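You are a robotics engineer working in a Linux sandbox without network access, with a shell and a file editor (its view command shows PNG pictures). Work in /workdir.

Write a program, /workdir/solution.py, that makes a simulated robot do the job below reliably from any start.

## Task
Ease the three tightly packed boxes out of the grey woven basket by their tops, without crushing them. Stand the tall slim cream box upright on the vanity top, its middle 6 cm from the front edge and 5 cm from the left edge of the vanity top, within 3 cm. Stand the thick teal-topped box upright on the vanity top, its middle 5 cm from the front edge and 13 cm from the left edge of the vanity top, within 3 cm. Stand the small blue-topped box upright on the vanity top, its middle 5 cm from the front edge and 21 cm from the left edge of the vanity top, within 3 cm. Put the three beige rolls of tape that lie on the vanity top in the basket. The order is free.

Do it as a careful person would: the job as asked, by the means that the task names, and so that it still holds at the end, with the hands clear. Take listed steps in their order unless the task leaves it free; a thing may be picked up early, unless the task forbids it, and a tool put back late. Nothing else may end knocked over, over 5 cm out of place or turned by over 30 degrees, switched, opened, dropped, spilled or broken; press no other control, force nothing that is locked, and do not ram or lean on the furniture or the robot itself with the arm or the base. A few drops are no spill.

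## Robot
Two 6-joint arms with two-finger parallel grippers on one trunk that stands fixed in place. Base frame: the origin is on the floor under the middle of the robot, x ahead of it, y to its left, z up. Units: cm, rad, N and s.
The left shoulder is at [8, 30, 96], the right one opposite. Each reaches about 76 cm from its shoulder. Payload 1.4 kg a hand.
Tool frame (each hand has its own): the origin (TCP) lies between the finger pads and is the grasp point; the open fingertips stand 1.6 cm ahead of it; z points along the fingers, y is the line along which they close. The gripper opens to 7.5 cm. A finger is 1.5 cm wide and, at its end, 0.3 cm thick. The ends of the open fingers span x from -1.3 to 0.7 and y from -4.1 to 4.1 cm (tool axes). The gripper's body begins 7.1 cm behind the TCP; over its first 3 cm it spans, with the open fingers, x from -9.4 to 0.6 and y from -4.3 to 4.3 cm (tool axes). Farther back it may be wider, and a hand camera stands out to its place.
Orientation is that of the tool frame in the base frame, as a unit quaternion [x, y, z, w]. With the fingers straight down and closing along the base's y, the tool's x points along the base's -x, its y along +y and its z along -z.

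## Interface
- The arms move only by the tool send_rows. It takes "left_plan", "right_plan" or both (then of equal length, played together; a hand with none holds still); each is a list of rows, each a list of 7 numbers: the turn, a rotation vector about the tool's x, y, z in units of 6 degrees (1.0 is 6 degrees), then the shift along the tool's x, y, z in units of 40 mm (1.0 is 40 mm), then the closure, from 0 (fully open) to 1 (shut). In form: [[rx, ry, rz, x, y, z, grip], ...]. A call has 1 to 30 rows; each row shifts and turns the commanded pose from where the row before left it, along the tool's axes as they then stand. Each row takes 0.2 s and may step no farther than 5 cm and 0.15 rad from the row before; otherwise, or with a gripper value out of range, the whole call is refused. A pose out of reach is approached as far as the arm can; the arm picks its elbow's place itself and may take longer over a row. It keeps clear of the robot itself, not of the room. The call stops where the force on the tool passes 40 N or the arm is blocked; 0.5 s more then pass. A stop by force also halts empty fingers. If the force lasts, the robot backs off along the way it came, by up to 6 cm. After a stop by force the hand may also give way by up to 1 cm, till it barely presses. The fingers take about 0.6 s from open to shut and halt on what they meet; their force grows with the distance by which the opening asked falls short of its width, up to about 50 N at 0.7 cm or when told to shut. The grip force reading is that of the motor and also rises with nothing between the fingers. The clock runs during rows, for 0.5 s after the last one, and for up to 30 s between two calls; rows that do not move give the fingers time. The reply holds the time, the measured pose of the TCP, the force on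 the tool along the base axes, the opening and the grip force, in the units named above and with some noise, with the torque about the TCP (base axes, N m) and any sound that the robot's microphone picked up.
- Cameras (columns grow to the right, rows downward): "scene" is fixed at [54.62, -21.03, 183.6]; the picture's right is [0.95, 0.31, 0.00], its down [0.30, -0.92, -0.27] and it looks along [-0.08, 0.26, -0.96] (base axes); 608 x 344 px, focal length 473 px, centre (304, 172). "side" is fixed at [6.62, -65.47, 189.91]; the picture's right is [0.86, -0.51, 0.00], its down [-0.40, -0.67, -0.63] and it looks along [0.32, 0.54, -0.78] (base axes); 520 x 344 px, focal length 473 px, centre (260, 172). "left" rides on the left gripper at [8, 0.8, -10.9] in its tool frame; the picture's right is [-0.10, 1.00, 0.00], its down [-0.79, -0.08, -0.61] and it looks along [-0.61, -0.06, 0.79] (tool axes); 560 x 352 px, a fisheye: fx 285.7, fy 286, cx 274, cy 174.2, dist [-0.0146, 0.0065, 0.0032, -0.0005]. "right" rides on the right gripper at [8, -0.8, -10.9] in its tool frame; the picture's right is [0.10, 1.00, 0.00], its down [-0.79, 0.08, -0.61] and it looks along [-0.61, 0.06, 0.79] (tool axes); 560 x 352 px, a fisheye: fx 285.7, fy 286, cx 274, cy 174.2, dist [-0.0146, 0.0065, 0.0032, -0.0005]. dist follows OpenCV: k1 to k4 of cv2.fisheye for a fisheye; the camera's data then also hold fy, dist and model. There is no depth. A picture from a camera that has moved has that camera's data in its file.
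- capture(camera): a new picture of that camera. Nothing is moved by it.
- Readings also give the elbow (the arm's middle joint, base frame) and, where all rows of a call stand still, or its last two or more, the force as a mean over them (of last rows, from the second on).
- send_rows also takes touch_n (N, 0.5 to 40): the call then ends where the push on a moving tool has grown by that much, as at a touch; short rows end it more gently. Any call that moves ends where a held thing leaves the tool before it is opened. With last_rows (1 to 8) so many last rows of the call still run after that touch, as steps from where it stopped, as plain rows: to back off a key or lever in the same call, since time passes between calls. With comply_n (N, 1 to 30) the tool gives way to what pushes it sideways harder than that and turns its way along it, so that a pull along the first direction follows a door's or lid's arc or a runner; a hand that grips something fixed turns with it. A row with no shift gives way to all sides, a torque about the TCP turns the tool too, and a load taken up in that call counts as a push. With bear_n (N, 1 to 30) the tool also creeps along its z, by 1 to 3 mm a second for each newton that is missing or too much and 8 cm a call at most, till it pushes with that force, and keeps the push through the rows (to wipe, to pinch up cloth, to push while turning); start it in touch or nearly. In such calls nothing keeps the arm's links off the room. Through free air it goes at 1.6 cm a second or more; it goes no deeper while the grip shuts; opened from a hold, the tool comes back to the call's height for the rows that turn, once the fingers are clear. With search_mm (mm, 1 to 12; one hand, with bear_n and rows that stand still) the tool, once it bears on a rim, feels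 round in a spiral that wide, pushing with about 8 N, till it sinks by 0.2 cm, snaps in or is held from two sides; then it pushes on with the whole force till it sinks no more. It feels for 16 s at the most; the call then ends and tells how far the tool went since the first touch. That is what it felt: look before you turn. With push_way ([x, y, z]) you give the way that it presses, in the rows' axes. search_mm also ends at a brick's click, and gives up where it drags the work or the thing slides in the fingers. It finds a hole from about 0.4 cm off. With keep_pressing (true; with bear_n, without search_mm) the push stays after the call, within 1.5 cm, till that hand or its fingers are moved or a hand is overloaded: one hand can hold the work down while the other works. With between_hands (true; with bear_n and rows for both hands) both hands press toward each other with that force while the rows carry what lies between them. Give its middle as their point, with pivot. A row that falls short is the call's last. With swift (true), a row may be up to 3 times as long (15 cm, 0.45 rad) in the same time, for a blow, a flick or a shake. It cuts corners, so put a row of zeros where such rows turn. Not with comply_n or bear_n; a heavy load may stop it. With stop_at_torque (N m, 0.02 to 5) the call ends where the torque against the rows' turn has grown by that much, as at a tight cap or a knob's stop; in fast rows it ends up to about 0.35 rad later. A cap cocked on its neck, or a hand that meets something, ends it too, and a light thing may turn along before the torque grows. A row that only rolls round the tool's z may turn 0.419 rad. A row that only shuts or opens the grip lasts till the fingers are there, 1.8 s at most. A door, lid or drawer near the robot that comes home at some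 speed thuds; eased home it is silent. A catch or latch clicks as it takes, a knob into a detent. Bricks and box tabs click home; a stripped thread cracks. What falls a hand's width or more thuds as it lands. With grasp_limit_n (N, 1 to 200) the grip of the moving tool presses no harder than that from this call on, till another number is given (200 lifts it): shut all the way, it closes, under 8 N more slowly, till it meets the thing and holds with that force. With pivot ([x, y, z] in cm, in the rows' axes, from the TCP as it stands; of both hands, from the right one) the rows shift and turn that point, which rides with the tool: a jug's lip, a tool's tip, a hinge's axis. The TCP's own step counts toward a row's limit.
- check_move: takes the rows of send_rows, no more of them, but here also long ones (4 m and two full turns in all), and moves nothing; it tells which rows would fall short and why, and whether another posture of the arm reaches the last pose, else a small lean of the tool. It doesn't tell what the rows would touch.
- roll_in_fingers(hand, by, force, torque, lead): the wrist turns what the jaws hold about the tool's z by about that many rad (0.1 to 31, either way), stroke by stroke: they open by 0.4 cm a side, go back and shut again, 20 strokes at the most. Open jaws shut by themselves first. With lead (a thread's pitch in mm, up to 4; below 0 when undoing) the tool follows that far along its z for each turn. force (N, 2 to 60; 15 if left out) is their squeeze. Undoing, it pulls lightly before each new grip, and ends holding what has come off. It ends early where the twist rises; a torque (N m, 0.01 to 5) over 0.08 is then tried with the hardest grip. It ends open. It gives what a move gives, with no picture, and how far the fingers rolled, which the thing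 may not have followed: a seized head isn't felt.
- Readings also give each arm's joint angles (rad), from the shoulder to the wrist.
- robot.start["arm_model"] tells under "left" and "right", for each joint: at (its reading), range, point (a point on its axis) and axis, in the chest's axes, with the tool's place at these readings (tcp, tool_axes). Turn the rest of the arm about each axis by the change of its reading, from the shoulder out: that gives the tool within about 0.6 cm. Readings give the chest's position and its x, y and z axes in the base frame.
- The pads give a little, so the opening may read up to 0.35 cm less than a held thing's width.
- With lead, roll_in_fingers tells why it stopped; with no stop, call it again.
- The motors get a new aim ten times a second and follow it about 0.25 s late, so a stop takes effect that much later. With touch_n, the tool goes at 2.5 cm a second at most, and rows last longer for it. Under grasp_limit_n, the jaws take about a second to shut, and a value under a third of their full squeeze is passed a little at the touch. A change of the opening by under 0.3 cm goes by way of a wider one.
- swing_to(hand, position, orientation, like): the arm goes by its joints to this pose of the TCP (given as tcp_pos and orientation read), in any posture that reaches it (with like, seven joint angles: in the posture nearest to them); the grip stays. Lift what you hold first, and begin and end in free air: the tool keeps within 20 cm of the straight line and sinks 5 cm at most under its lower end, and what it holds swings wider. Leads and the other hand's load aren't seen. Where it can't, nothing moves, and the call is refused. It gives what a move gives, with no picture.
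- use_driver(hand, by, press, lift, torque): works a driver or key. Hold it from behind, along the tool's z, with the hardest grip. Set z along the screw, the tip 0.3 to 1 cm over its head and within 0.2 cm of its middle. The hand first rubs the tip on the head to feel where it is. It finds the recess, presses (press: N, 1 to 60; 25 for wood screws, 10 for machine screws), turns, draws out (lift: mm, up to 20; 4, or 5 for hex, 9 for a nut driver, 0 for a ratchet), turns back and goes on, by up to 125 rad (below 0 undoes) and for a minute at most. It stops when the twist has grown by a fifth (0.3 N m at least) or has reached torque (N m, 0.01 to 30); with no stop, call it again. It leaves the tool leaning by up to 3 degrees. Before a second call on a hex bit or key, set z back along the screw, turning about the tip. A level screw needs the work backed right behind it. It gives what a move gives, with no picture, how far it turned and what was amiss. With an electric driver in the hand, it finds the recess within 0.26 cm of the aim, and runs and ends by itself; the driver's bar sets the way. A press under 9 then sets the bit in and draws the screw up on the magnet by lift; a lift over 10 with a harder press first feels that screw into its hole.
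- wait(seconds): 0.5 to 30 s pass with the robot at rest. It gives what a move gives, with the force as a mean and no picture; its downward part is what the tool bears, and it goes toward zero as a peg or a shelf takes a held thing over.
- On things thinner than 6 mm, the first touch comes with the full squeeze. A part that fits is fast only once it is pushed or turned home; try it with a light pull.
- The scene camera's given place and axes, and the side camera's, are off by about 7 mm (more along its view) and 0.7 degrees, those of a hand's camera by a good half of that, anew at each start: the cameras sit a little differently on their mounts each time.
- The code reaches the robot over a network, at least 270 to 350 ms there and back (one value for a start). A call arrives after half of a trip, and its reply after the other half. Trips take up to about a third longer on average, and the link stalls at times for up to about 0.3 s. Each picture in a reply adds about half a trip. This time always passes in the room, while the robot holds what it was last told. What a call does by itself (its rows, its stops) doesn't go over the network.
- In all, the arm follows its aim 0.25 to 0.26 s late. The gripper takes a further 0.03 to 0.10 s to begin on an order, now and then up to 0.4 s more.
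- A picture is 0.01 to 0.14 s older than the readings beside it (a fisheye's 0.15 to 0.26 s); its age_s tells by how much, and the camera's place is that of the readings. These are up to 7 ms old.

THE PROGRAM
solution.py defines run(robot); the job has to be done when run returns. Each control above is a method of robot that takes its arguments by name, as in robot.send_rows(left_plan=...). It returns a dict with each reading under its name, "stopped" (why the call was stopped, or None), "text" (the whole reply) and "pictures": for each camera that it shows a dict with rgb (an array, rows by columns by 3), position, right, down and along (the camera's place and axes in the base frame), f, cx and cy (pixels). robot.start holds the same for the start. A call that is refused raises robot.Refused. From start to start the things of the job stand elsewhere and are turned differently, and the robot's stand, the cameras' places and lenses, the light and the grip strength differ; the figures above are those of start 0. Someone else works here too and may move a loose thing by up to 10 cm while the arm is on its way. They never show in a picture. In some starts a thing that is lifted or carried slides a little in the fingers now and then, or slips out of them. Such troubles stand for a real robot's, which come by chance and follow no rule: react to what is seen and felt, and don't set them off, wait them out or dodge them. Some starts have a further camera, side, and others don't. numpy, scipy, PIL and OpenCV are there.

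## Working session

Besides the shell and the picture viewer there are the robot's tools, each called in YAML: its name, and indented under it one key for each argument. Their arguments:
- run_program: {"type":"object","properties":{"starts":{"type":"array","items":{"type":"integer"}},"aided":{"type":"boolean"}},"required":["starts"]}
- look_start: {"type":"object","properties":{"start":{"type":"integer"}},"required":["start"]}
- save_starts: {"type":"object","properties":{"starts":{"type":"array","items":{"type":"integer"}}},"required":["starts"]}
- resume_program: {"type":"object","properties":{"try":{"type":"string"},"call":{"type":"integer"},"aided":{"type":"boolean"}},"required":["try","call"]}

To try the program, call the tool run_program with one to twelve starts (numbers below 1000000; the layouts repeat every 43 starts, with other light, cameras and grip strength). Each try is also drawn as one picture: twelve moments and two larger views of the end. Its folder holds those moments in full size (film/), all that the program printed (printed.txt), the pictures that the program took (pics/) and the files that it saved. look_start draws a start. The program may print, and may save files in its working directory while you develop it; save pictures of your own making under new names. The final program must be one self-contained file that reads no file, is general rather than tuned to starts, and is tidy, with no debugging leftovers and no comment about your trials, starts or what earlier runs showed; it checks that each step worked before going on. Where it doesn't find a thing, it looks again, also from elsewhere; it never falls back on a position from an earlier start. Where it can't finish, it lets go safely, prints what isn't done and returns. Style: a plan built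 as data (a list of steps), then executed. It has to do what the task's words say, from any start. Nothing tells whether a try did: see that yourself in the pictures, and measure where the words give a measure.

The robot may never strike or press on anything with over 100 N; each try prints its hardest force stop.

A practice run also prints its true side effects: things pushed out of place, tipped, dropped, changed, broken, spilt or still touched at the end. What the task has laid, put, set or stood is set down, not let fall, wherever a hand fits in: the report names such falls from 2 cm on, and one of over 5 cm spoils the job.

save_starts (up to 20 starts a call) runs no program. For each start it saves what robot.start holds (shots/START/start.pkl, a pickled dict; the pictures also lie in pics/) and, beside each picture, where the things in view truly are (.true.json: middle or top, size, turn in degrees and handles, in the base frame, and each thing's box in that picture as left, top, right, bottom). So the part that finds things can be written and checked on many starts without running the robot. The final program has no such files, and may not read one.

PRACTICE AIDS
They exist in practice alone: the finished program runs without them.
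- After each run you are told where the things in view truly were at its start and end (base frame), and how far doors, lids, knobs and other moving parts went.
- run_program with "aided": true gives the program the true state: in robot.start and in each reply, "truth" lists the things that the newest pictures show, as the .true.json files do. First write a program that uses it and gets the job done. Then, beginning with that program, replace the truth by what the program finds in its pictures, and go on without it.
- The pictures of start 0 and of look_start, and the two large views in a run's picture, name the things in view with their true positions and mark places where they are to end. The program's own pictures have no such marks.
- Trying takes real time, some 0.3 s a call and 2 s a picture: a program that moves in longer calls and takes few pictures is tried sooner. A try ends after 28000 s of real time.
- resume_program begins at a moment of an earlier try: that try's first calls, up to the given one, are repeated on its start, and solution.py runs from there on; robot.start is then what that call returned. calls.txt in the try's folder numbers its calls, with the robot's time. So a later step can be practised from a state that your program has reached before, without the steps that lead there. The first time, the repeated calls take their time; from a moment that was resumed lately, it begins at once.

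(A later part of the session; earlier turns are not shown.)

```bash
cd /workdir && cat src/c_see.py
```

```text
# ---------------------------------------------------------------- pictures

def sample(image, uv):
    """The image's values at many pixel positions; zero outside it."""
    flat = np.nan_to_num(uv.reshape(-1, 2), nan=-99).clip(-99, 9999).astype(np.float32)
    padded = np.concatenate([flat, np.zeros((1024 - len(flat) % 1024, 2), np.float32)]).reshape(-1, 1024, 2)
    values = cv2.remap(image, padded, None, cv2.INTER_LINEAR, borderMode=cv2.BORDER_CONSTANT)
    return values.reshape(-1, *image.shape[2:])[:len(flat)].reshape(*uv.shape[:-1], *image.shape[2:])


class View:
    """One picture with its lens, its camera's pose and its colour edges."""

    def __init__(self, picture):
        self.rgb = np.asarray(picture["rgb"])
        self.pose = (np.array(picture["position"], float),
                     nearest_rotation([picture["right"], picture["down"], picture["along"]]))
        self.focal = np.array([picture["f"], picture.get("fy", picture["f"])])
        self.centre = np.array([picture["cx"], picture["cy"]])
        self.fisheye = picture.get("dist") if picture.get("model") == "fisheye" else None
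        self.free = np.ones(self.rgb.shape[:2], np.float32)   # zero where the hand is in the way
        image = cv2.GaussianBlur(np.sqrt(self.rgb.astype(np.float32) / 255 + 0.02), (0, 0), 0.9)
        image = np.dstack([image.mean(2), 1.5 * np.diff(image, axis=2)])
        self.gx = cv2.Sobel(image, cv2.CV_32F, 1, 0, scale=1 / 8)
        self.gy = cv2.Sobel(image, cv2.CV_32F, 0, 1, scale=1 / 8)
        xx, yy, xy = (self.gx ** 2).sum(2), (self.gy ** 2).sum(2), (self.gx * self.gy).sum(2)
        self.grain = max(float(np.sqrt(np.percentile(xx + yy, 35))), 0.0012)
        self.lie = cv2.GaussianBlur(np.dstack([xx - yy, 2 * xy]) / (xx + yy + (4 * self.grain) ** 2)[..., None], (0, 0), 0.8)
        red, green, blue = cv2.split(np.log(cv2.GaussianBlur(self.rgb.astype(np.float32), (0, 0), 0.6) + 3))
        tint = np.dstack([green, red - green, blue - green])
        self.tint = tint - np.median(tint[::4, ::4], (0, 1))
        self.likenesses = {}

    def pixels(self, points, pose=None):
        eye, R = pose or self.pose
        v = (points - eye) @ R
        if self.fisheye is None:
            return self.centre + self.focal * v[..., :2] / v[..., 2:]
        r = np.hypot(v[..., 0], v[..., 1]) + 1e-9
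        angle = np.arctan2(r, v[..., 2])
        bent = angle * np.polyval([*self.fisheye[::-1], 1], angle ** 2)
        return self.centre + self.focal * v[..., :2] * (bent / r)[..., None]

    def edges(self, points, directions, pose=None):
        """Where edge points show, and the edge's normal in the picture at each."""
        uv = self.pixels(points, pose)
        d = self.pixels(points + 0.02 * directions, pose) - uv
        d /= np.linalg.norm(d, axis=-1, keepdims=True) + 1e-12
        return uv, np.stack([d[..., 1], -d[..., 0]], -1)

    def match(self, uv, normal):
        """From -1 to 1: how well the picture has edges with these normals at these places."""
        lie = sample(self.lie, uv)
        nx, ny = normal[..., 0], normal[..., 1]
        return (lie[..., 0] * (nx ** 2 - ny ** 2) + lie[..., 1] * 2 * nx * ny) * sample(self.free, uv)

    def nearest_edges(self, uv, normal, reach):
        """How far along its normal each point is from a fitting edge, and how clear that edge is."""
        steps = np.arange(-reach - 1, reach + 1.01, 0.5)
        along = np.c_[-normal[:, 1], normal[:, 0]]
        where = (uv[:, None, None] + steps[:, None, None] * normal[:, None, None]
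                 + np.array([-1.5, 0, 1.5])[:, None] * along[:, None, None])
        gx, gy = sample(self.gx, where).mean(2), sample(self.gy, where).mean(2)
        across, lengthwise = (np.linalg.norm(gx * d[:, None, :1] + gy * d[:, None, 1:], axis=2) for d in (normal, along))
        before, here, after = across[:, :-2], across[:, 1:-1], across[:, 2:]
        clear = np.maximum(here - 1.5 * lengthwise[:, 1:-1] - self.grain, 0)
        clear = clear / (clear + 5 * self.grain) * ((here > before) & (here >= after))
        best = np.argmax(clear * np.exp(-(steps[1:-1] / reach) ** 2), 1)
        before, here, after, clear = (a[np.arange(len(uv)), best] for a in (before, here, after, clear))
        peak = np.clip(0.25 * (before - after) / np.minimum(before - 2 * here + after, -1e-9), -0.25, 0.25)
        return steps[1:-1][best] + peak, clear

    def fit(self, edges_of, x, doubt, reaches, blur=2.0):
        """Adjust the numbers x, zero but for their doubt, till edges_of(x) lie on the picture's edges."""
        doubt, unit = np.array(doubt, float), np.eye(len(x))
        for reach in reaches:
            uv, normal = edges_of(x)
            offset, clear = self.nearest_edges(uv, normal, reach)
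            slope = np.stack([((edges_of(x + 0.01 * doubt * e)[0] - uv) * normal).sum(1) * 100 for e in unit], 1)
            step = np.zeros(len(x))
            for _ in range(5):
                weight = clear / (1 + ((offset - slope @ step) / (0.3 * reach)) ** 2) / blur ** 2
                firmness = slope.T @ (slope * weight[:, None]) + unit
                step = np.linalg.solve(firmness, slope.T @ (weight * offset) - x / doubt)
            x = x + step * doubt
        return x, doubt * np.sqrt(np.diag(np.linalg.inv(firmness)))

    def visible(self, thing, others, spacing=4.0):
        """The thing's edges that this picture can show, in the thing's frame, and their share of its outline."""
        eye = self.pose[0]
        points, directions = outline(thing, eye, spacing * np.linalg.norm(thing.pos - eye) / self.focal[0])
        shown = self.shows(thing.place(points), [t for t in others if t.name != thing.name])
        points, directions = points[shown], directions[shown]
        apart = np.sort(np.unique(np.rint(self.pixels(thing.place(points)) / (0.6 * spacing)), axis=0, return_index=True)[1])
        return points[apart], directions[apart], shown.sum() / max(len(shown), 1)

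    def shows(self, points, things):
        eye, R = self.pose
        shown = ((points - eye) @ R[:, 2] > 1) & (sample(self.free, self.pixels(points)) > 0.99)
        for thing in things:
            shown &= ~hides(thing, eye, points)
        return shown


def seen_half(thing):
    """Half the size that shows; the basket's size counts the bumps of its weave."""
    return thing.half - ([0.2, 0.07, 0.02] if thing.kind == "basket" else 0)


def hides(thing, eye, points):
    """Which points the thing hides from the eye."""
    half = seen_half(thing) - 0.03
    if thing.kind == "vanity" and eye[2] < TOP + 0.8:
        half = half + 0.35 * UP
    slabs = [(-half, half)]
    if thing.kind == "basket":
        slabs = [(-half, np.where(e, BASKET_WALL - half, half)) for e in np.eye(3)]
        slabs += [(np.where(e, half - BASKET_WALL, -half), half) for e in np.eye(3)[:2]]
    origin, rays = thing.local(eye), (points - eye) @ thing.R + 1e-9
    end = 1 - 0.15 / np.linalg.norm(rays, axis=1)
    hidden = np.zeros(len(points), bool)
    for low, high in slabs:
        a, b = (low - origin) / rays, (high - origin) / rays
        near, far = np.minimum(a, b).max(1), np.maximum(a, b).min(1)
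        if thing.kind == "roll":
            a, b = (rays[:, :2] ** 2).sum(1), rays[:, :2] @ origin[:2]
            root = np.sqrt(np.maximum(b * b - a * (origin[:2] @ origin[:2] - half[0] ** 2), 0))
            near, far = np.maximum(near, (-b - root) / a), np.minimum(far, (-b + root) / a)
        hidden |= (near < far) & (near < end) & (far > 0)
    return hidden


def outline(thing, eye, step):
    """Points and directions of the edges that the thing itself does not hide, in its own frame."""
    half, parts = seen_half(thing), []
    if thing.kind == "roll":
        origin = thing.local(eye)
        face = half[2] if origin[2] > 0 else -half[2]
        for radius, z in ((half[0], face), (ROLL_HOLE, face), (half[0], -face)):
            a = np.linspace(0, 2 * np.pi, max(12, int(6.3 * radius / step)), endpoint=False)
            parts.append((np.c_[radius * np.cos(a), radius * np.sin(a), z + 0 * a], np.c_[-np.sin(a), np.cos(a), 0 * a]))
        spread = np.arccos(min(1.0, half[0] / (np.hypot(origin[0], origin[1]) + 1e-9)))
        for a in np.arctan2(origin[1], origin[0]) + np.array([-spread, spread]):
            rim = half[0] * np.array([np.cos(a), np.sin(a)])
            parts.append(segment([*rim, 0.2 - half[2]], [*rim, half[2] - 0.2], step))
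    else:
        for axis, u, v in itertools.product(range(3), (-1, 1), (-1, 1)):
            middle, reach = np.roll([0, u, v], axis) * half, np.eye(3)[axis] * (half - 0.15)
            parts.append(segment(middle - reach, middle + reach, step))
    points, directions = join(parts)
    shown = ~hides(thing, eye, thing.place(points))
    return points[shown], directions[shown]


def lattice(*axes):
    """All combinations of values from -reach to reach, for pairs of reach and step."""
    ranges = [np.arange(-round(reach / step), round(reach / step) + 1) * step for reach, step in axes]
    return np.stack(np.meshgrid(*ranges, indexing="ij"), -1).reshape(-1, len(axes))


def level_lattice(reach, step):
    """Shifts along the vanity top."""
    return lattice((reach, step), (reach, step), (0, 1))


# ---------------------------------------------------------------- the hand's camera

MOUNT = (np.array([8.0, 0.8, -10.91]),
         nearest_rotation([[-0.0982, 0.9952, 0.0], [-0.787, -0.0777, -0.6122], [-0.6092, -0.06, 0.7908]]))
# The left hand's open fingers as that camera has them, in the tool frame: inner and outer edge of each, and a slide.
FINGER_EDGES = [np.array(line) for line in (
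    [[-4.07, 3.75, -3.23], [-2.8, 3.75, -1.04], [-1.73, 3.75, 0.7], [-0.74, 3.75, 1.8], [-0.18, 3.75, 1.86]],
    [[0.73, 3.91, 1.01], [0.74, 4.35, -1.41], [0.65, 5.94, -5.0], [0.53, 6.05, -6.95]],
    [[-4.65, -3.75, -4.44], [-2.93, -3.75, -1.9], [-1.58, -3.75, 0.07], [-0.41, -3.75, 1.36], [0.47, -3.75, 1.39]],
    [[0.74, -4.0, 0.97], [0.81, -4.37, -1.47], [0.89, -5.99, -5.58], [0.82, -6.05, -6.19]],
    [[0.66, 2.48, -6.4], [0.67, 0.44, -6.4]])]


def nudged(pose, change):
    return pose[0] + change[:3], turn(change[3:]) @ pose[1]


def find_mount(view, side):
    """The camera's true pose on the hand, from how it shows the open fingers."""
    usual = mirrored(MOUNT[0], side), mirrored(MOUNT[1].T, side).T * [SIGN[side], 1, 1]
    lines = [mirrored(line, side) for line in FINGER_EDGES]
    points, directions = join([segment(a, b, 0.2) for line in lines for a, b in zip(line, line[1:])])
    shifts = lattice((1.3, 0.1), (1.0, 0.1), (1.4, 0.2))
    normal = view.edges(points[::2], directions[::2], usual)[1]
    scores = view.match(view.pixels(points[::2] - shifts[:, None], usual), normal).mean(1)
    change, _ = view.fit(lambda x: view.edges(points, directions, nudged(usual, x)),
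                         np.r_[shifts[scores.argmax()], 0, 0, 0], [0.4] * 3 + [0.005] * 3, (4, 3, 2, 2), blur=1.0)
    return nudged(usual, change)


def mask_hand(view, hand):
    """Leave out of the view the hand itself and the lens's dark corners."""
    inward = np.array([0, (OPEN - hand.gap) / 2, 0])
    shapes = [np.r_[[[-5.5, 3.75, -5.6]], *FINGER_EDGES[:2], [[-4, 6.05, -7.6], [-7, 4, -9]]] - inward,
              np.r_[[[-5.5, -3.75, -5.6]], *FINGER_EDGES[2:4], [[0.8, -6.05, -7], [-4, -6.05, -7.6], [-7, -4, -9]]] + inward,
              np.array([[0.66, 6, -6.4], [0.66, 0.1, -6.4], [-5, 0.1, -7.5], [-5, 6, -7.5]]) - inward,
              np.array([[-1.4, 4.4, -9.5], [-1.4, 4.4, -7.1], [-1.4, -4.4, -7.1], [-1.4, -4.4, -9.5],
                        [-6, -4.4, -12], [-6, 4.4, -12]])]
    rows, columns = np.indices(view.free.shape)
    hidden = (np.hypot(columns - view.centre[0], rows - view.centre[1]) > 300).astype(np.uint8)
    for shape in shapes:
        rim = np.concatenate([np.linspace(a, b, 6) for a, b in zip(shape, np.roll(shape, -1, 0))])
        cv2.fillPoly(hidden, [np.round(view.pixels(mirrored(rim, hand.side), hand.mount)).astype(np.int32)], 1)
    hidden[[0, -1]] = hidden[:, [0, -1]] = 1
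    view.free = 1 - cv2.dilate(hidden, np.ones((9, 9), np.uint8)).astype(np.float32)


def camera_pose(hand, change=np.zeros(6)):
    p, R = nudged(hand.pose, change)
    return p + R @ hand.mount[0], R @ hand.mount[1]


def correct(hand, change):
    hand.error = np.r_[hand.error[:3] + change[:3], turn_vector(turn(change[3:]) @ turn(hand.error[3:]))]


def room_edges(view, things):
    """All visible edges of these things, in the room's frame."""
    parts = [(thing, *view.visible(thing, things)[:2]) for thing in things]
    return join([(thing.place(points), directions @ thing.R.T) for thing, points, directions in parts])


def first_bearing(hand, view, things):
    """Find the hand's error roughly, while nothing is known of it."""
    points, directions = (part[::2] for part in room_edges(view, things))
    eye, R = view.pose
    best = (-1.0, None)
    for depth, spin in lattice((1.5, 1.5), (0.09, 0.03)):
        spins = turn(lattice((0.15, 0.007), (0.15, 0.007)) @ R[:, :2].T) @ turn(spin * R[:, 2])
        place = eye + depth * R[:, 2]
        normal = view.edges(points, directions, (place, turn(spin * R[:, 2]) @ R))[1]
        scores = view.match(view.pixels((points - place) @ spins + eye), normal).mean(1)
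        if scores.max() > best[0]:
            best = (scores.max(), place, spins[scores.argmax()])
    score, place, spin = best
    p = hand.pose[0]
    correct(hand, np.r_[place - p - spin @ (eye - p), turn_vector(spin)])
    view.pose = camera_pose(hand)
    return score


def edges_in_view(view, things, blockers=()):
    """Each thing that the view should show, with its visible edges."""
    parts = [(thing, *view.visible(thing, [*things, *blockers])[:2]) for thing in things]
    return [part for part in parts if len(part[1]) >= 12]


def align(view, parts, pose_of, change, doubt, target=None):
    """Fit the camera's pose, pose_of(change), and the things' poses to the picture.

    Gives the change, or None if nothing fits, and for each thing how well its edges were found.
    """
    def edges_of(x):
        moved = [(thing.at(thing.pos + [dx, dy, 0], about(2, dyaw) @ thing.R), points, directions)
                 for (thing, points, directions), (dx, dy, dyaw) in zip(parts, x[6:].reshape(-1, 3))]
        return view.edges(*join([(t.place(points), directions @ t.R.T) for t, points, directions in moved]), pose_of(x[:6]))

    x, doubts = [change], [np.repeat(doubt, 3)]
    shifts = level_lattice(1.5, 0.1)
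    far = np.linalg.norm(shifts, axis=1)
    for thing, points, directions in parts:
        shift, spread = np.zeros(3), thing.doubt
        if len(points) >= 30 and (thing.name == target or thing.doubt > 0.45):
            normal = view.edges(thing.place(points), directions @ thing.R.T, pose_of(change))[1]
            scores = view.match(view.pixels(thing.place(points) + shifts[:, None], pose_of(change)), normal).mean(1) - 0.05 * far
            if scores.max() > max(0.3, scores[far < 0.15].max() + 0.05):
                shift, spread = shifts[scores.argmax()], max(spread, 1.5 * far[scores.argmax()])
        x.append(shift)
        doubts.append([spread, spread, 1e-4 if thing.kind == "roll" else 0.1 * spread])
    x, left = view.fit(edges_of, np.concatenate(x), np.concatenate(doubts), (2.5, 2, 1.5, 1.5) if view.fisheye is None else (6, 4, 3, 2, 2))
    found = np.split(view.match(*edges_of(x)), np.cumsum([len(points) for _, points, _ in parts])[:-1])
    scores = {thing.name: part.sum() / (len(part) + 8) for (thing, _, _), part in zip(parts, found)}
    if np.concatenate(found).mean() < 0.3:
        return None, dict.fromkeys(scores, 0.0)
    for (thing, _, _), (dx, dy, dyaw), spread in zip(parts, x[6:].reshape(-1, 3), left[6:].reshape(-1, 3)):
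        if scores[thing.name] > 0.3:
            thing.pos, thing.R = thing.pos + [dx, dy, 0], about(2, dyaw) @ thing.R
            thing.doubt = max(0.15, spread[:2].max())
    return x[:6], scores


def rough_change(hand, view, parts, usual, spread):
    """The shift of the hand, and its turn about the line of sight, that best lay the things' edges on the picture."""
    points, directions = (a[::2] for a in join([(t.place(points), directions @ t.R.T) for t, points, directions in parts]))
    shifts = lattice((2.0, 0.1), (2.0, 0.1), (1.2, 0.4)) @ view.pose[1].T
    best = (-np.inf, None)
    for spin in (0.0, -0.04, 0.04) if spread > 0.5 else (0.0,):
        change = usual + np.r_[0, 0, 0, spin * view.pose[1][:, 2]]
        pose = camera_pose(hand, change)
        found = view.match(view.pixels(points - shifts[:, None], pose), view.edges(points, directions, pose)[1])
        scores = found.sum(1) / (len(points) + 25) - 0.02 * (((usual[:3] + shifts) / spread) ** 2).sum(1) - 0.4 * abs(spin)
        best = max(best, (scores.max(), change + np.r_[shifts[scores.argmax()], 0, 0, 0]), key=lambda pair: pair[0])
    return best[1]


def register(hand, view, things, blockers=(), target=None):
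    """Match a picture of the hand's camera to the things; correct the hand's error and their poses."""
    blockers = [*blockers, hand.load] if hand.held else blockers
    parts = edges_in_view(view, things, blockers)
    if not parts:
        return {}
    last, hand.error = hand.error, hand.usual_error(hand.pose)
    spread = 0.3 + 0.03 * min([30, *(apart(hand.pose, seen) for seen, _ in hand.sightings)])
    change = rough_change(hand, view, parts, last - hand.error, spread)
    view.pose = camera_pose(hand, change)
    parts = edges_in_view(view, things, blockers) or parts
    change, scores = align(view, parts, lambda x: camera_pose(hand, x), change, (spread, spread / 30), target)
    if change is None:
        hand.error = last
    else:
        correct(hand, change)
        hand.sightings.append((hand.pose, hand.error))
    view.pose = camera_pose(hand)
    return scores


def slide_of(view, box, down):
    """How far a held box has slid down. Its near face is plain, so its top is at the lowest edge across that."""
    corner = box.half * [np.sign(box.local(view.pose[0])[0]), 0.55, 1]
    rim = box.place(np.linspace(corner, corner * [1, -1, 1], 7))
    slides = np.arange((TIP - rim[3]) @ down + 1.0, -1.0, -0.05)
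    uv = view.pixels(rim + slides[:, None, None] * down)
    strength = np.linalg.norm((sample(view.gy, uv) * sample(view.free, uv)[..., None]).mean(1), axis=1)
    edges = np.flatnonzero((strength[:-1] > 0.025) & (strength[:-1] >= strength[1:]))
    return slides[edges[0]] if len(edges) else 0.0


def register_load(hand, view, things):
    """Find how the held thing lies now: it can slide and swivel between the pads, and lean a little. Gives the fit."""
    view, down = copy.copy(view), -hand.pose[1][2] * [1, 0, 1]
    view.pose, blockers = hand.mount, [hand.in_tool_frame(thing) for thing in things]
    held, axes = hand.held, np.array([down, np.cross(down, [0, 1, 0]), [0, 1, 0]])
    if held.kind == "box":
        held = held.at(held.pos + slide_of(view, held, down) * down)

    def moved(x):
        """The thing shifted down, ahead and aside, leant and swivelled."""
        spin = turn(x[3:] @ axes[1:])
        return held.at(spin @ held.pos + x[:3] @ axes, spin @ held.R)

    def search(guesses, shifts):
        best = (-np.inf, guesses[0])
        for x in guesses:
            thing, tries = moved(x), x + np.pad(shifts, ((0, 0), (0, 2)))
            points, directions, _ = view.visible(thing, blockers, 6.0)
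            if len(points) >= 15:
                normal = view.edges(thing.place(points), directions @ thing.R.T)[1]
                found = view.match(view.pixels(thing.place(points) + (shifts @ axes)[:, None]), normal)
                scores = found.sum(1) / (len(points) + 15) - np.abs(tries) @ [0.1, 0.08, 0.1, 0.5, 0.8]
                best = max(best, (scores.max(), tries[scores.argmax()]), key=lambda pair: pair[0])
        return best

    _, rough = search(lattice(*[(0, 1)] * 3, (0.05, 0.01), (0, 1)), lattice((0, 1), (0.4, 0.2), (0.25, 0.05)))
    swivels = rough * [0, 0, 1, 1, 0] + lattice(*[(0, 1)] * 4, (0.4, 0.05))
    score, rough = search(swivels, lattice((1.0, 0.08), (1.2, 0.2), (0, 1)))
    if score < 0.25:
        return 0.0
    points, directions, _ = view.visible(moved(rough), blockers)

    def edges_of(x):
        thing = moved(rough + x)
        return view.edges(thing.place(points), directions @ thing.R.T)

    x, _ = view.fit(edges_of, np.zeros(5), [0.3, 0.2, 0.1, 0.015, 0.01], (3, 2, 2))
    score = view.match(*edges_of(x)).mean()
    if score > 0.28:
        hand.held = moved(rough + x)
    return score


# ---------------------------------------------------------------- the fixed cameras

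def mask_arm(view, hand):
    """Leave the forearm and the hand out of a fixed camera's view."""
    p, R = hand.pose
    balls = loaded_balls(hand, hand.gap, hand.held)
    forearm = np.linspace(p - R @ WRIST_TO_TCP, hand.elbow, 12)
    points, radii = np.r_[p + balls[:, :3] @ R.T, forearm], np.r_[balls[:, 3] + 1.2, np.full(12, 6.0)]
    sizes = radii * view.focal[0] / np.linalg.norm(points - view.pose[0], axis=1)
    for (u, v), size in zip(view.pixels(points).clip(-999, 9999), sizes):
        cv2.circle(view.free, (int(u), int(v)), int(size) + 1, 0.0, -1)


def bring_in_line(view, things):
    """Correct a fixed camera's pose so that it shows the things where they are taken to be. Gives the fit."""
    points, directions = room_edges(view, things)
    if len(points) < 40:
        return 0.0
    shifts = level_lattice(4, 0.2)
    scores = view.match(view.pixels(points - shifts[:, None]), view.edges(points, directions)[1]).mean(1)
    change, _ = view.fit(lambda x: view.edges(points, directions, nudged(view.pose, x)),
                         np.r_[shifts[scores.argmax()], 0, 0, 0], [1.5] * 3 + [0.01] * 3, (3, 2, 2, 1.5), blur=1.0)
    view.pose = nudged(view.pose, change)
    return view.match(*view.edges(points, directions)).mean()


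def refine(view, things):
    """Correct the things' poses by a fixed camera's picture."""
    parts = edges_in_view(view, things)
    return align(view, parts, lambda x: nudged(view.pose, x), np.zeros(6), (0.05, 0.0005))[1] if parts else {}
```

```bash
cd /workdir && cat src/d_find.py
```

```text
# ---------------------------------------------------------------- finding things

# The colour of a thing's top against the picture's usual colour, and how far it may differ:
# brightness, red and blue, as logarithms.
TINTS = {"cream": ((0.6, -0.06, 0.02), (0.3, 0.09, 0.09)),
         "teal": ((0.2, -0.85, 0.14), (0.4, 0.3, 0.12)),
         "blue": ((-0.1, -0.4, 0.55), (0.5, 0.3, 0.25)),
         "roll": ((0.48, 0.02, -0.1), (0.3, 0.08, 0.08)),
         "basket": ((-0.8, -0.12, 0.12), (0.6, 0.1, 0.1))}
# What rises across the top's front edge (the doors are bluer) and across its left edge (the sealant is
# lighter, the tiles are redder): the part of the colour, over what distance either way, and by how much.
BEYOND_THE_TOP = ([(2, 0.5, 0.2)], [(0, 0.3, 0.5), (1, 1.5, 0.15)])
FOUND = {"box": 0.33, "basket": 0.27, "roll": 0.45}   # the least evidence for a thing to count as found
GONE = 0.17                                           # and the most for it to count as gone


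def model(name):
    """The named thing, standing on the vanity top."""
    kind = "box" if name in BOXES else name.split()[0]
    size = BOXES.get(name, BASKET if kind == "basket" else ROLL)
    return Thing(name, kind, size, [0, 0, TOP + size[2] / 2])


def likeness(view, thing):
    """From 0 to 1: how much each pixel has the colour of the thing's top."""
    key = thing.name.split()[0]
    if key not in view.likenesses:
        colour, spread = TINTS[key]
        view.likenesses[key] = np.exp(-0.5 * (((view.tint - colour) / spread) ** 2).sum(2)).astype(np.float32)
    return view.likenesses[key]


def marks(thing):
    """Points on the thing's top, and points just off it, in its own frame."""
    x, y, z = thing.half
    a = np.arange(16) * np.pi / 8
    ring = np.c_[np.cos(a), np.sin(a)]
    if thing.kind == "roll":
        on, off = ring * (x + ROLL_HOLE) / 2, np.r_[ring * 0.4 * ROLL_HOLE, ring * (x + 1)]
    else:
        on = lattice((x - 0.5, (x - 0.5) / 3), (y - 0.4, (y - 0.4) / 2))
        off = ring / np.abs(ring).max(1, keepdims=True) * [x + 0.9, y + 0.9]
    return [np.c_[points, np.full(len(points), z)] for points in (on, off)]


def evidence(views, group, others, shifts):
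    """How much of the things' edges and colours the pictures show at each shift, and how much they could show."""
    shown, showable = np.zeros(len(shifts)), 0.0
    for view, thing in itertools.product(views, group):
        blockers = [other for other in [*group, *others] if other.name != thing.name]
        points, directions, share = view.visible(thing, blockers, 3.0)
        if len(points) < 8:
            continue
        normal = view.edges(thing.place(points), directions @ thing.R.T)[1]
        score = view.match(view.pixels(thing.place(points) + shifts[:, None]), normal).mean(1)
        top = thing.place(marks(thing)[0])
        top = top[view.shows(top, blockers)]
        if len(top) >= 5 and view.pose[0][2] > thing.top + 5:
            colour = sample(likeness(view, thing), view.pixels(top + shifts[:, None])).mean(1)
            score = score * np.clip(0.2 + 1.3 * colour, 0, 1)
        elif view.fisheye is None:
            continue
        shown, showable = shown + share * score, showable + share
    return shown, showable


def best_near(views, group, others, reach, step, turns):
    """Shift the things together, and turn them about the first, to where they fit best.

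    Gives a figure to compare fits by, the evidence, and the things.
    """
    shifts = level_lattice(reach, step)
    best = (-np.inf, 0.0, group)
    for spin in about(2, np.radians(turns)):
        turned = [thing.at(group[0].pos + spin @ (thing.pos - group[0].pos), spin @ thing.R) for thing in group]
        shown, showable = evidence(views, turned, others, shifts)
        i = shown.argmax()
        if shown[i] - 0.2 * showable > best[0]:
            best = (shown[i] - 0.2 * showable, shown[i] / (showable + 0.1), [t.at(t.pos + shifts[i]) for t in turned])
    return best


def proposals(views, thing, others, centre, reach, count):
    """The poses around the centre at which the pictures have most of the thing's colour and shape."""
    spots = level_lattice(reach, 0.6) + [*centre[:2], thing.pos[2]]
    for other in others:
        if thing.kind in (other.kind, "roll"):
            inside = box_distance(other.local(spots)[:, :2], other.half[:2] * (0.7 if other.kind == "roll" else 1))
            spots = spots[inside > 0.5 * thing.half[1]]
    spins = about(2, np.radians([0.0] if thing.kind == "roll" else np.arange(-90, 90, 15)))
    scores = np.zeros((len(spins), len(spots)))
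    for view in views:
        like = likeness(view, thing) * view.free
        for other in others:
            if other.kind == "box":
                cv2.fillConvexPoly(like, cv2.convexHull(view.pixels(other.place(other.skin())).astype(np.int32)), 0.3)
        for i, spin in enumerate(spins):
            for points, weight in zip(marks(thing), (1.0, -0.7)):
                scores[i] += weight * sample(like, view.pixels(spots[:, None] + points @ spin.T)).mean(1)
    for _ in range(count):
        i, j = np.unravel_index(scores.argmax(), scores.shape)
        yield thing.at(spots[j], spins[i])
        scores[:, np.linalg.norm(spots - spots[j], axis=1) < 2.0] = -9


def seek(views, group, others, centre, reach):
    """Search around the centre for things that go with the first of them. Gives the evidence and the things."""
    lead, fits = group[0], []
    others = [other for other in others if all(other.name != thing.name for thing in group)]
    for guess in proposals(views, lead, others, centre, reach, 6):
        spin = about(2, (guess.yaw - lead.yaw + np.pi / 2) % np.pi - np.pi / 2)
        moved = [thing.at(guess.pos + spin @ (thing.pos - lead.pos), spin @ thing.R) for thing in group]
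        fits.append(best_near(views, moved, others, 1.6, 0.2, [0.0] if lead.kind == "roll" else np.arange(-12, 13, 3.0)))
    return max(fits, key=lambda fit: fit[0])[1:]


def is_gone(views, thing, others):
    """Whether the pictures show that the thing is not where it is taken to be."""
    shifts = level_lattice(2.4, 0.15)
    shown, showable = evidence(views, [thing], others, shifts)
    here = shown[np.linalg.norm(shifts, axis=1) < 0.8].max()
    return showable > 0.4 and here < max(GONE * showable, 0.7 * shown.max())


def beige_in_basket(view, world):
    """How many square cm of the basket's opening have the colour of a roll rather than the basket's."""
    basket, step = world["basket"], 0.3
    x, y, z = basket.half - [1.0, 1.0, BASKET_WALL]
    opening = basket.place(lattice((x, step), (y, step), (0, 1)) + z * UP)
    tint = sample(view.tint, view.pixels(opening[view.shows(opening, world.without("basket"))]))
    from_roll, from_basket = (np.linalg.norm((tint - TINTS[key][0])[:, 1:], axis=1) for key in ("roll", "basket"))
    return step ** 2 * np.sum((from_roll < from_basket) & (tint[:, 0] > -0.3))


def packed(order, teal):
    """The basket with the boxes side by side in it in this order, around the teal one. That comes first."""
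    widths = np.array([BOXES[name][1] for name in order]) + 0.25
    across = dict(zip(order, np.cumsum(widths) - widths / 2 - widths.sum() / 2), basket=0.0)
    group = [model(name) for name in ("teal", "cream", "blue", "basket")]
    return [thing.at(teal.pos + teal.R[:, 1] * (across[thing.name] - across["teal"])
                     + (thing.half[2] - teal.half[2] - BASKET_WALL * (thing.kind == "basket")) * UP, teal.R) for thing in group]


def seek_basket(view):
    """Search all that the arm can reach for the packed basket. Gives the evidence and the things."""
    teal = model("teal")
    teal.pos[2] += BASKET_WALL
    guesses = [best_near([view], [guess], [], 1.6, 0.2, np.arange(-12, 13, 4.0))
               for guess in proposals([view], teal, [], np.array([62.0, 0.0]), 42, 3)]
    teal = max(guesses, key=lambda fit: fit[0])[2][0]
    fits = [best_near([view], packed(order, teal), [], 3.0, 0.3, np.arange(-90, 90, 6.0)) for order in itertools.permutations(BOXES)]
    _, score, group = best_near([view], max(fits, key=lambda fit: fit[0])[2], [], 0.6, 0.1, np.arange(-4, 4.1, 1.0))
    return score, group


def vanity_edge(vanity, eye, axis):
    """Points on the outline of the rounded front edge (axis 0) or on the joint with the wall (axis 1)."""
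    x, y, z = vanity.half
    if axis == 1:
        return vanity.place(segment([2 - x, y - WALL_JOINT, z], [30 - x, y - WALL_JOINT, z], 0.6)[0])
    centre = np.array([NOSE - x, NOSE - z])
    to_eye = vanity.local(eye)[::2] - centre
    grazing = np.arctan2(to_eye[1], to_eye[0]) + np.arccos(min(1.0, NOSE / np.linalg.norm(to_eye)))
    nose = centre + NOSE * np.array([np.cos(grazing), np.sin(grazing)])
    return vanity.place(segment([nose[0], y - 50, nose[1]], [nose[0], y - 2, nose[1]], 0.6)[0])


def seek_vanity(views, things):
    """Find the front edge and the joint with the wall by how the colour changes there. Gives the evidence and the top."""
    spots = np.array([thing.pos for thing in things])
    vanity, scores = vanity_at(spots[:, 0].min() - 7, spots[:, 1].max() + 15), [0.0, 0.0]
    for reach, (axis, outward) in itertools.product((11.0, 2.0), enumerate(np.diag([-1.0, 1.0, 0.0])[:2])):
        shifts = np.arange(-reach, reach, 0.1)[:, None] * outward
        shown, showable = 0.0, 15
        for view in views:
            points = vanity_edge(vanity, view.pose[0], axis) + shifts[:, None]
            free = view.shows(points.reshape(-1, 3), things).reshape(len(shifts), -1)
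            free &= (view.pose[0] - points) @ outward > 12 if axis == 0 else True
            for channel, width, rise in BEYOND_THE_TOP[axis]:
                inside, beyond = (sample(view.tint, view.pixels(points + way * outward))[..., channel] for way in (-width, width))
                shown = shown + (np.clip((beyond - inside) / rise, -1, 1) * free).sum(1) / len(BEYOND_THE_TOP[axis])
            showable = showable + free.sum(1)
        best = np.argmax(shown / showable)
        vanity, scores[axis] = vanity.at(vanity.pos + shifts[best]), np.max(shown / showable)
    return min(scores), vanity
```

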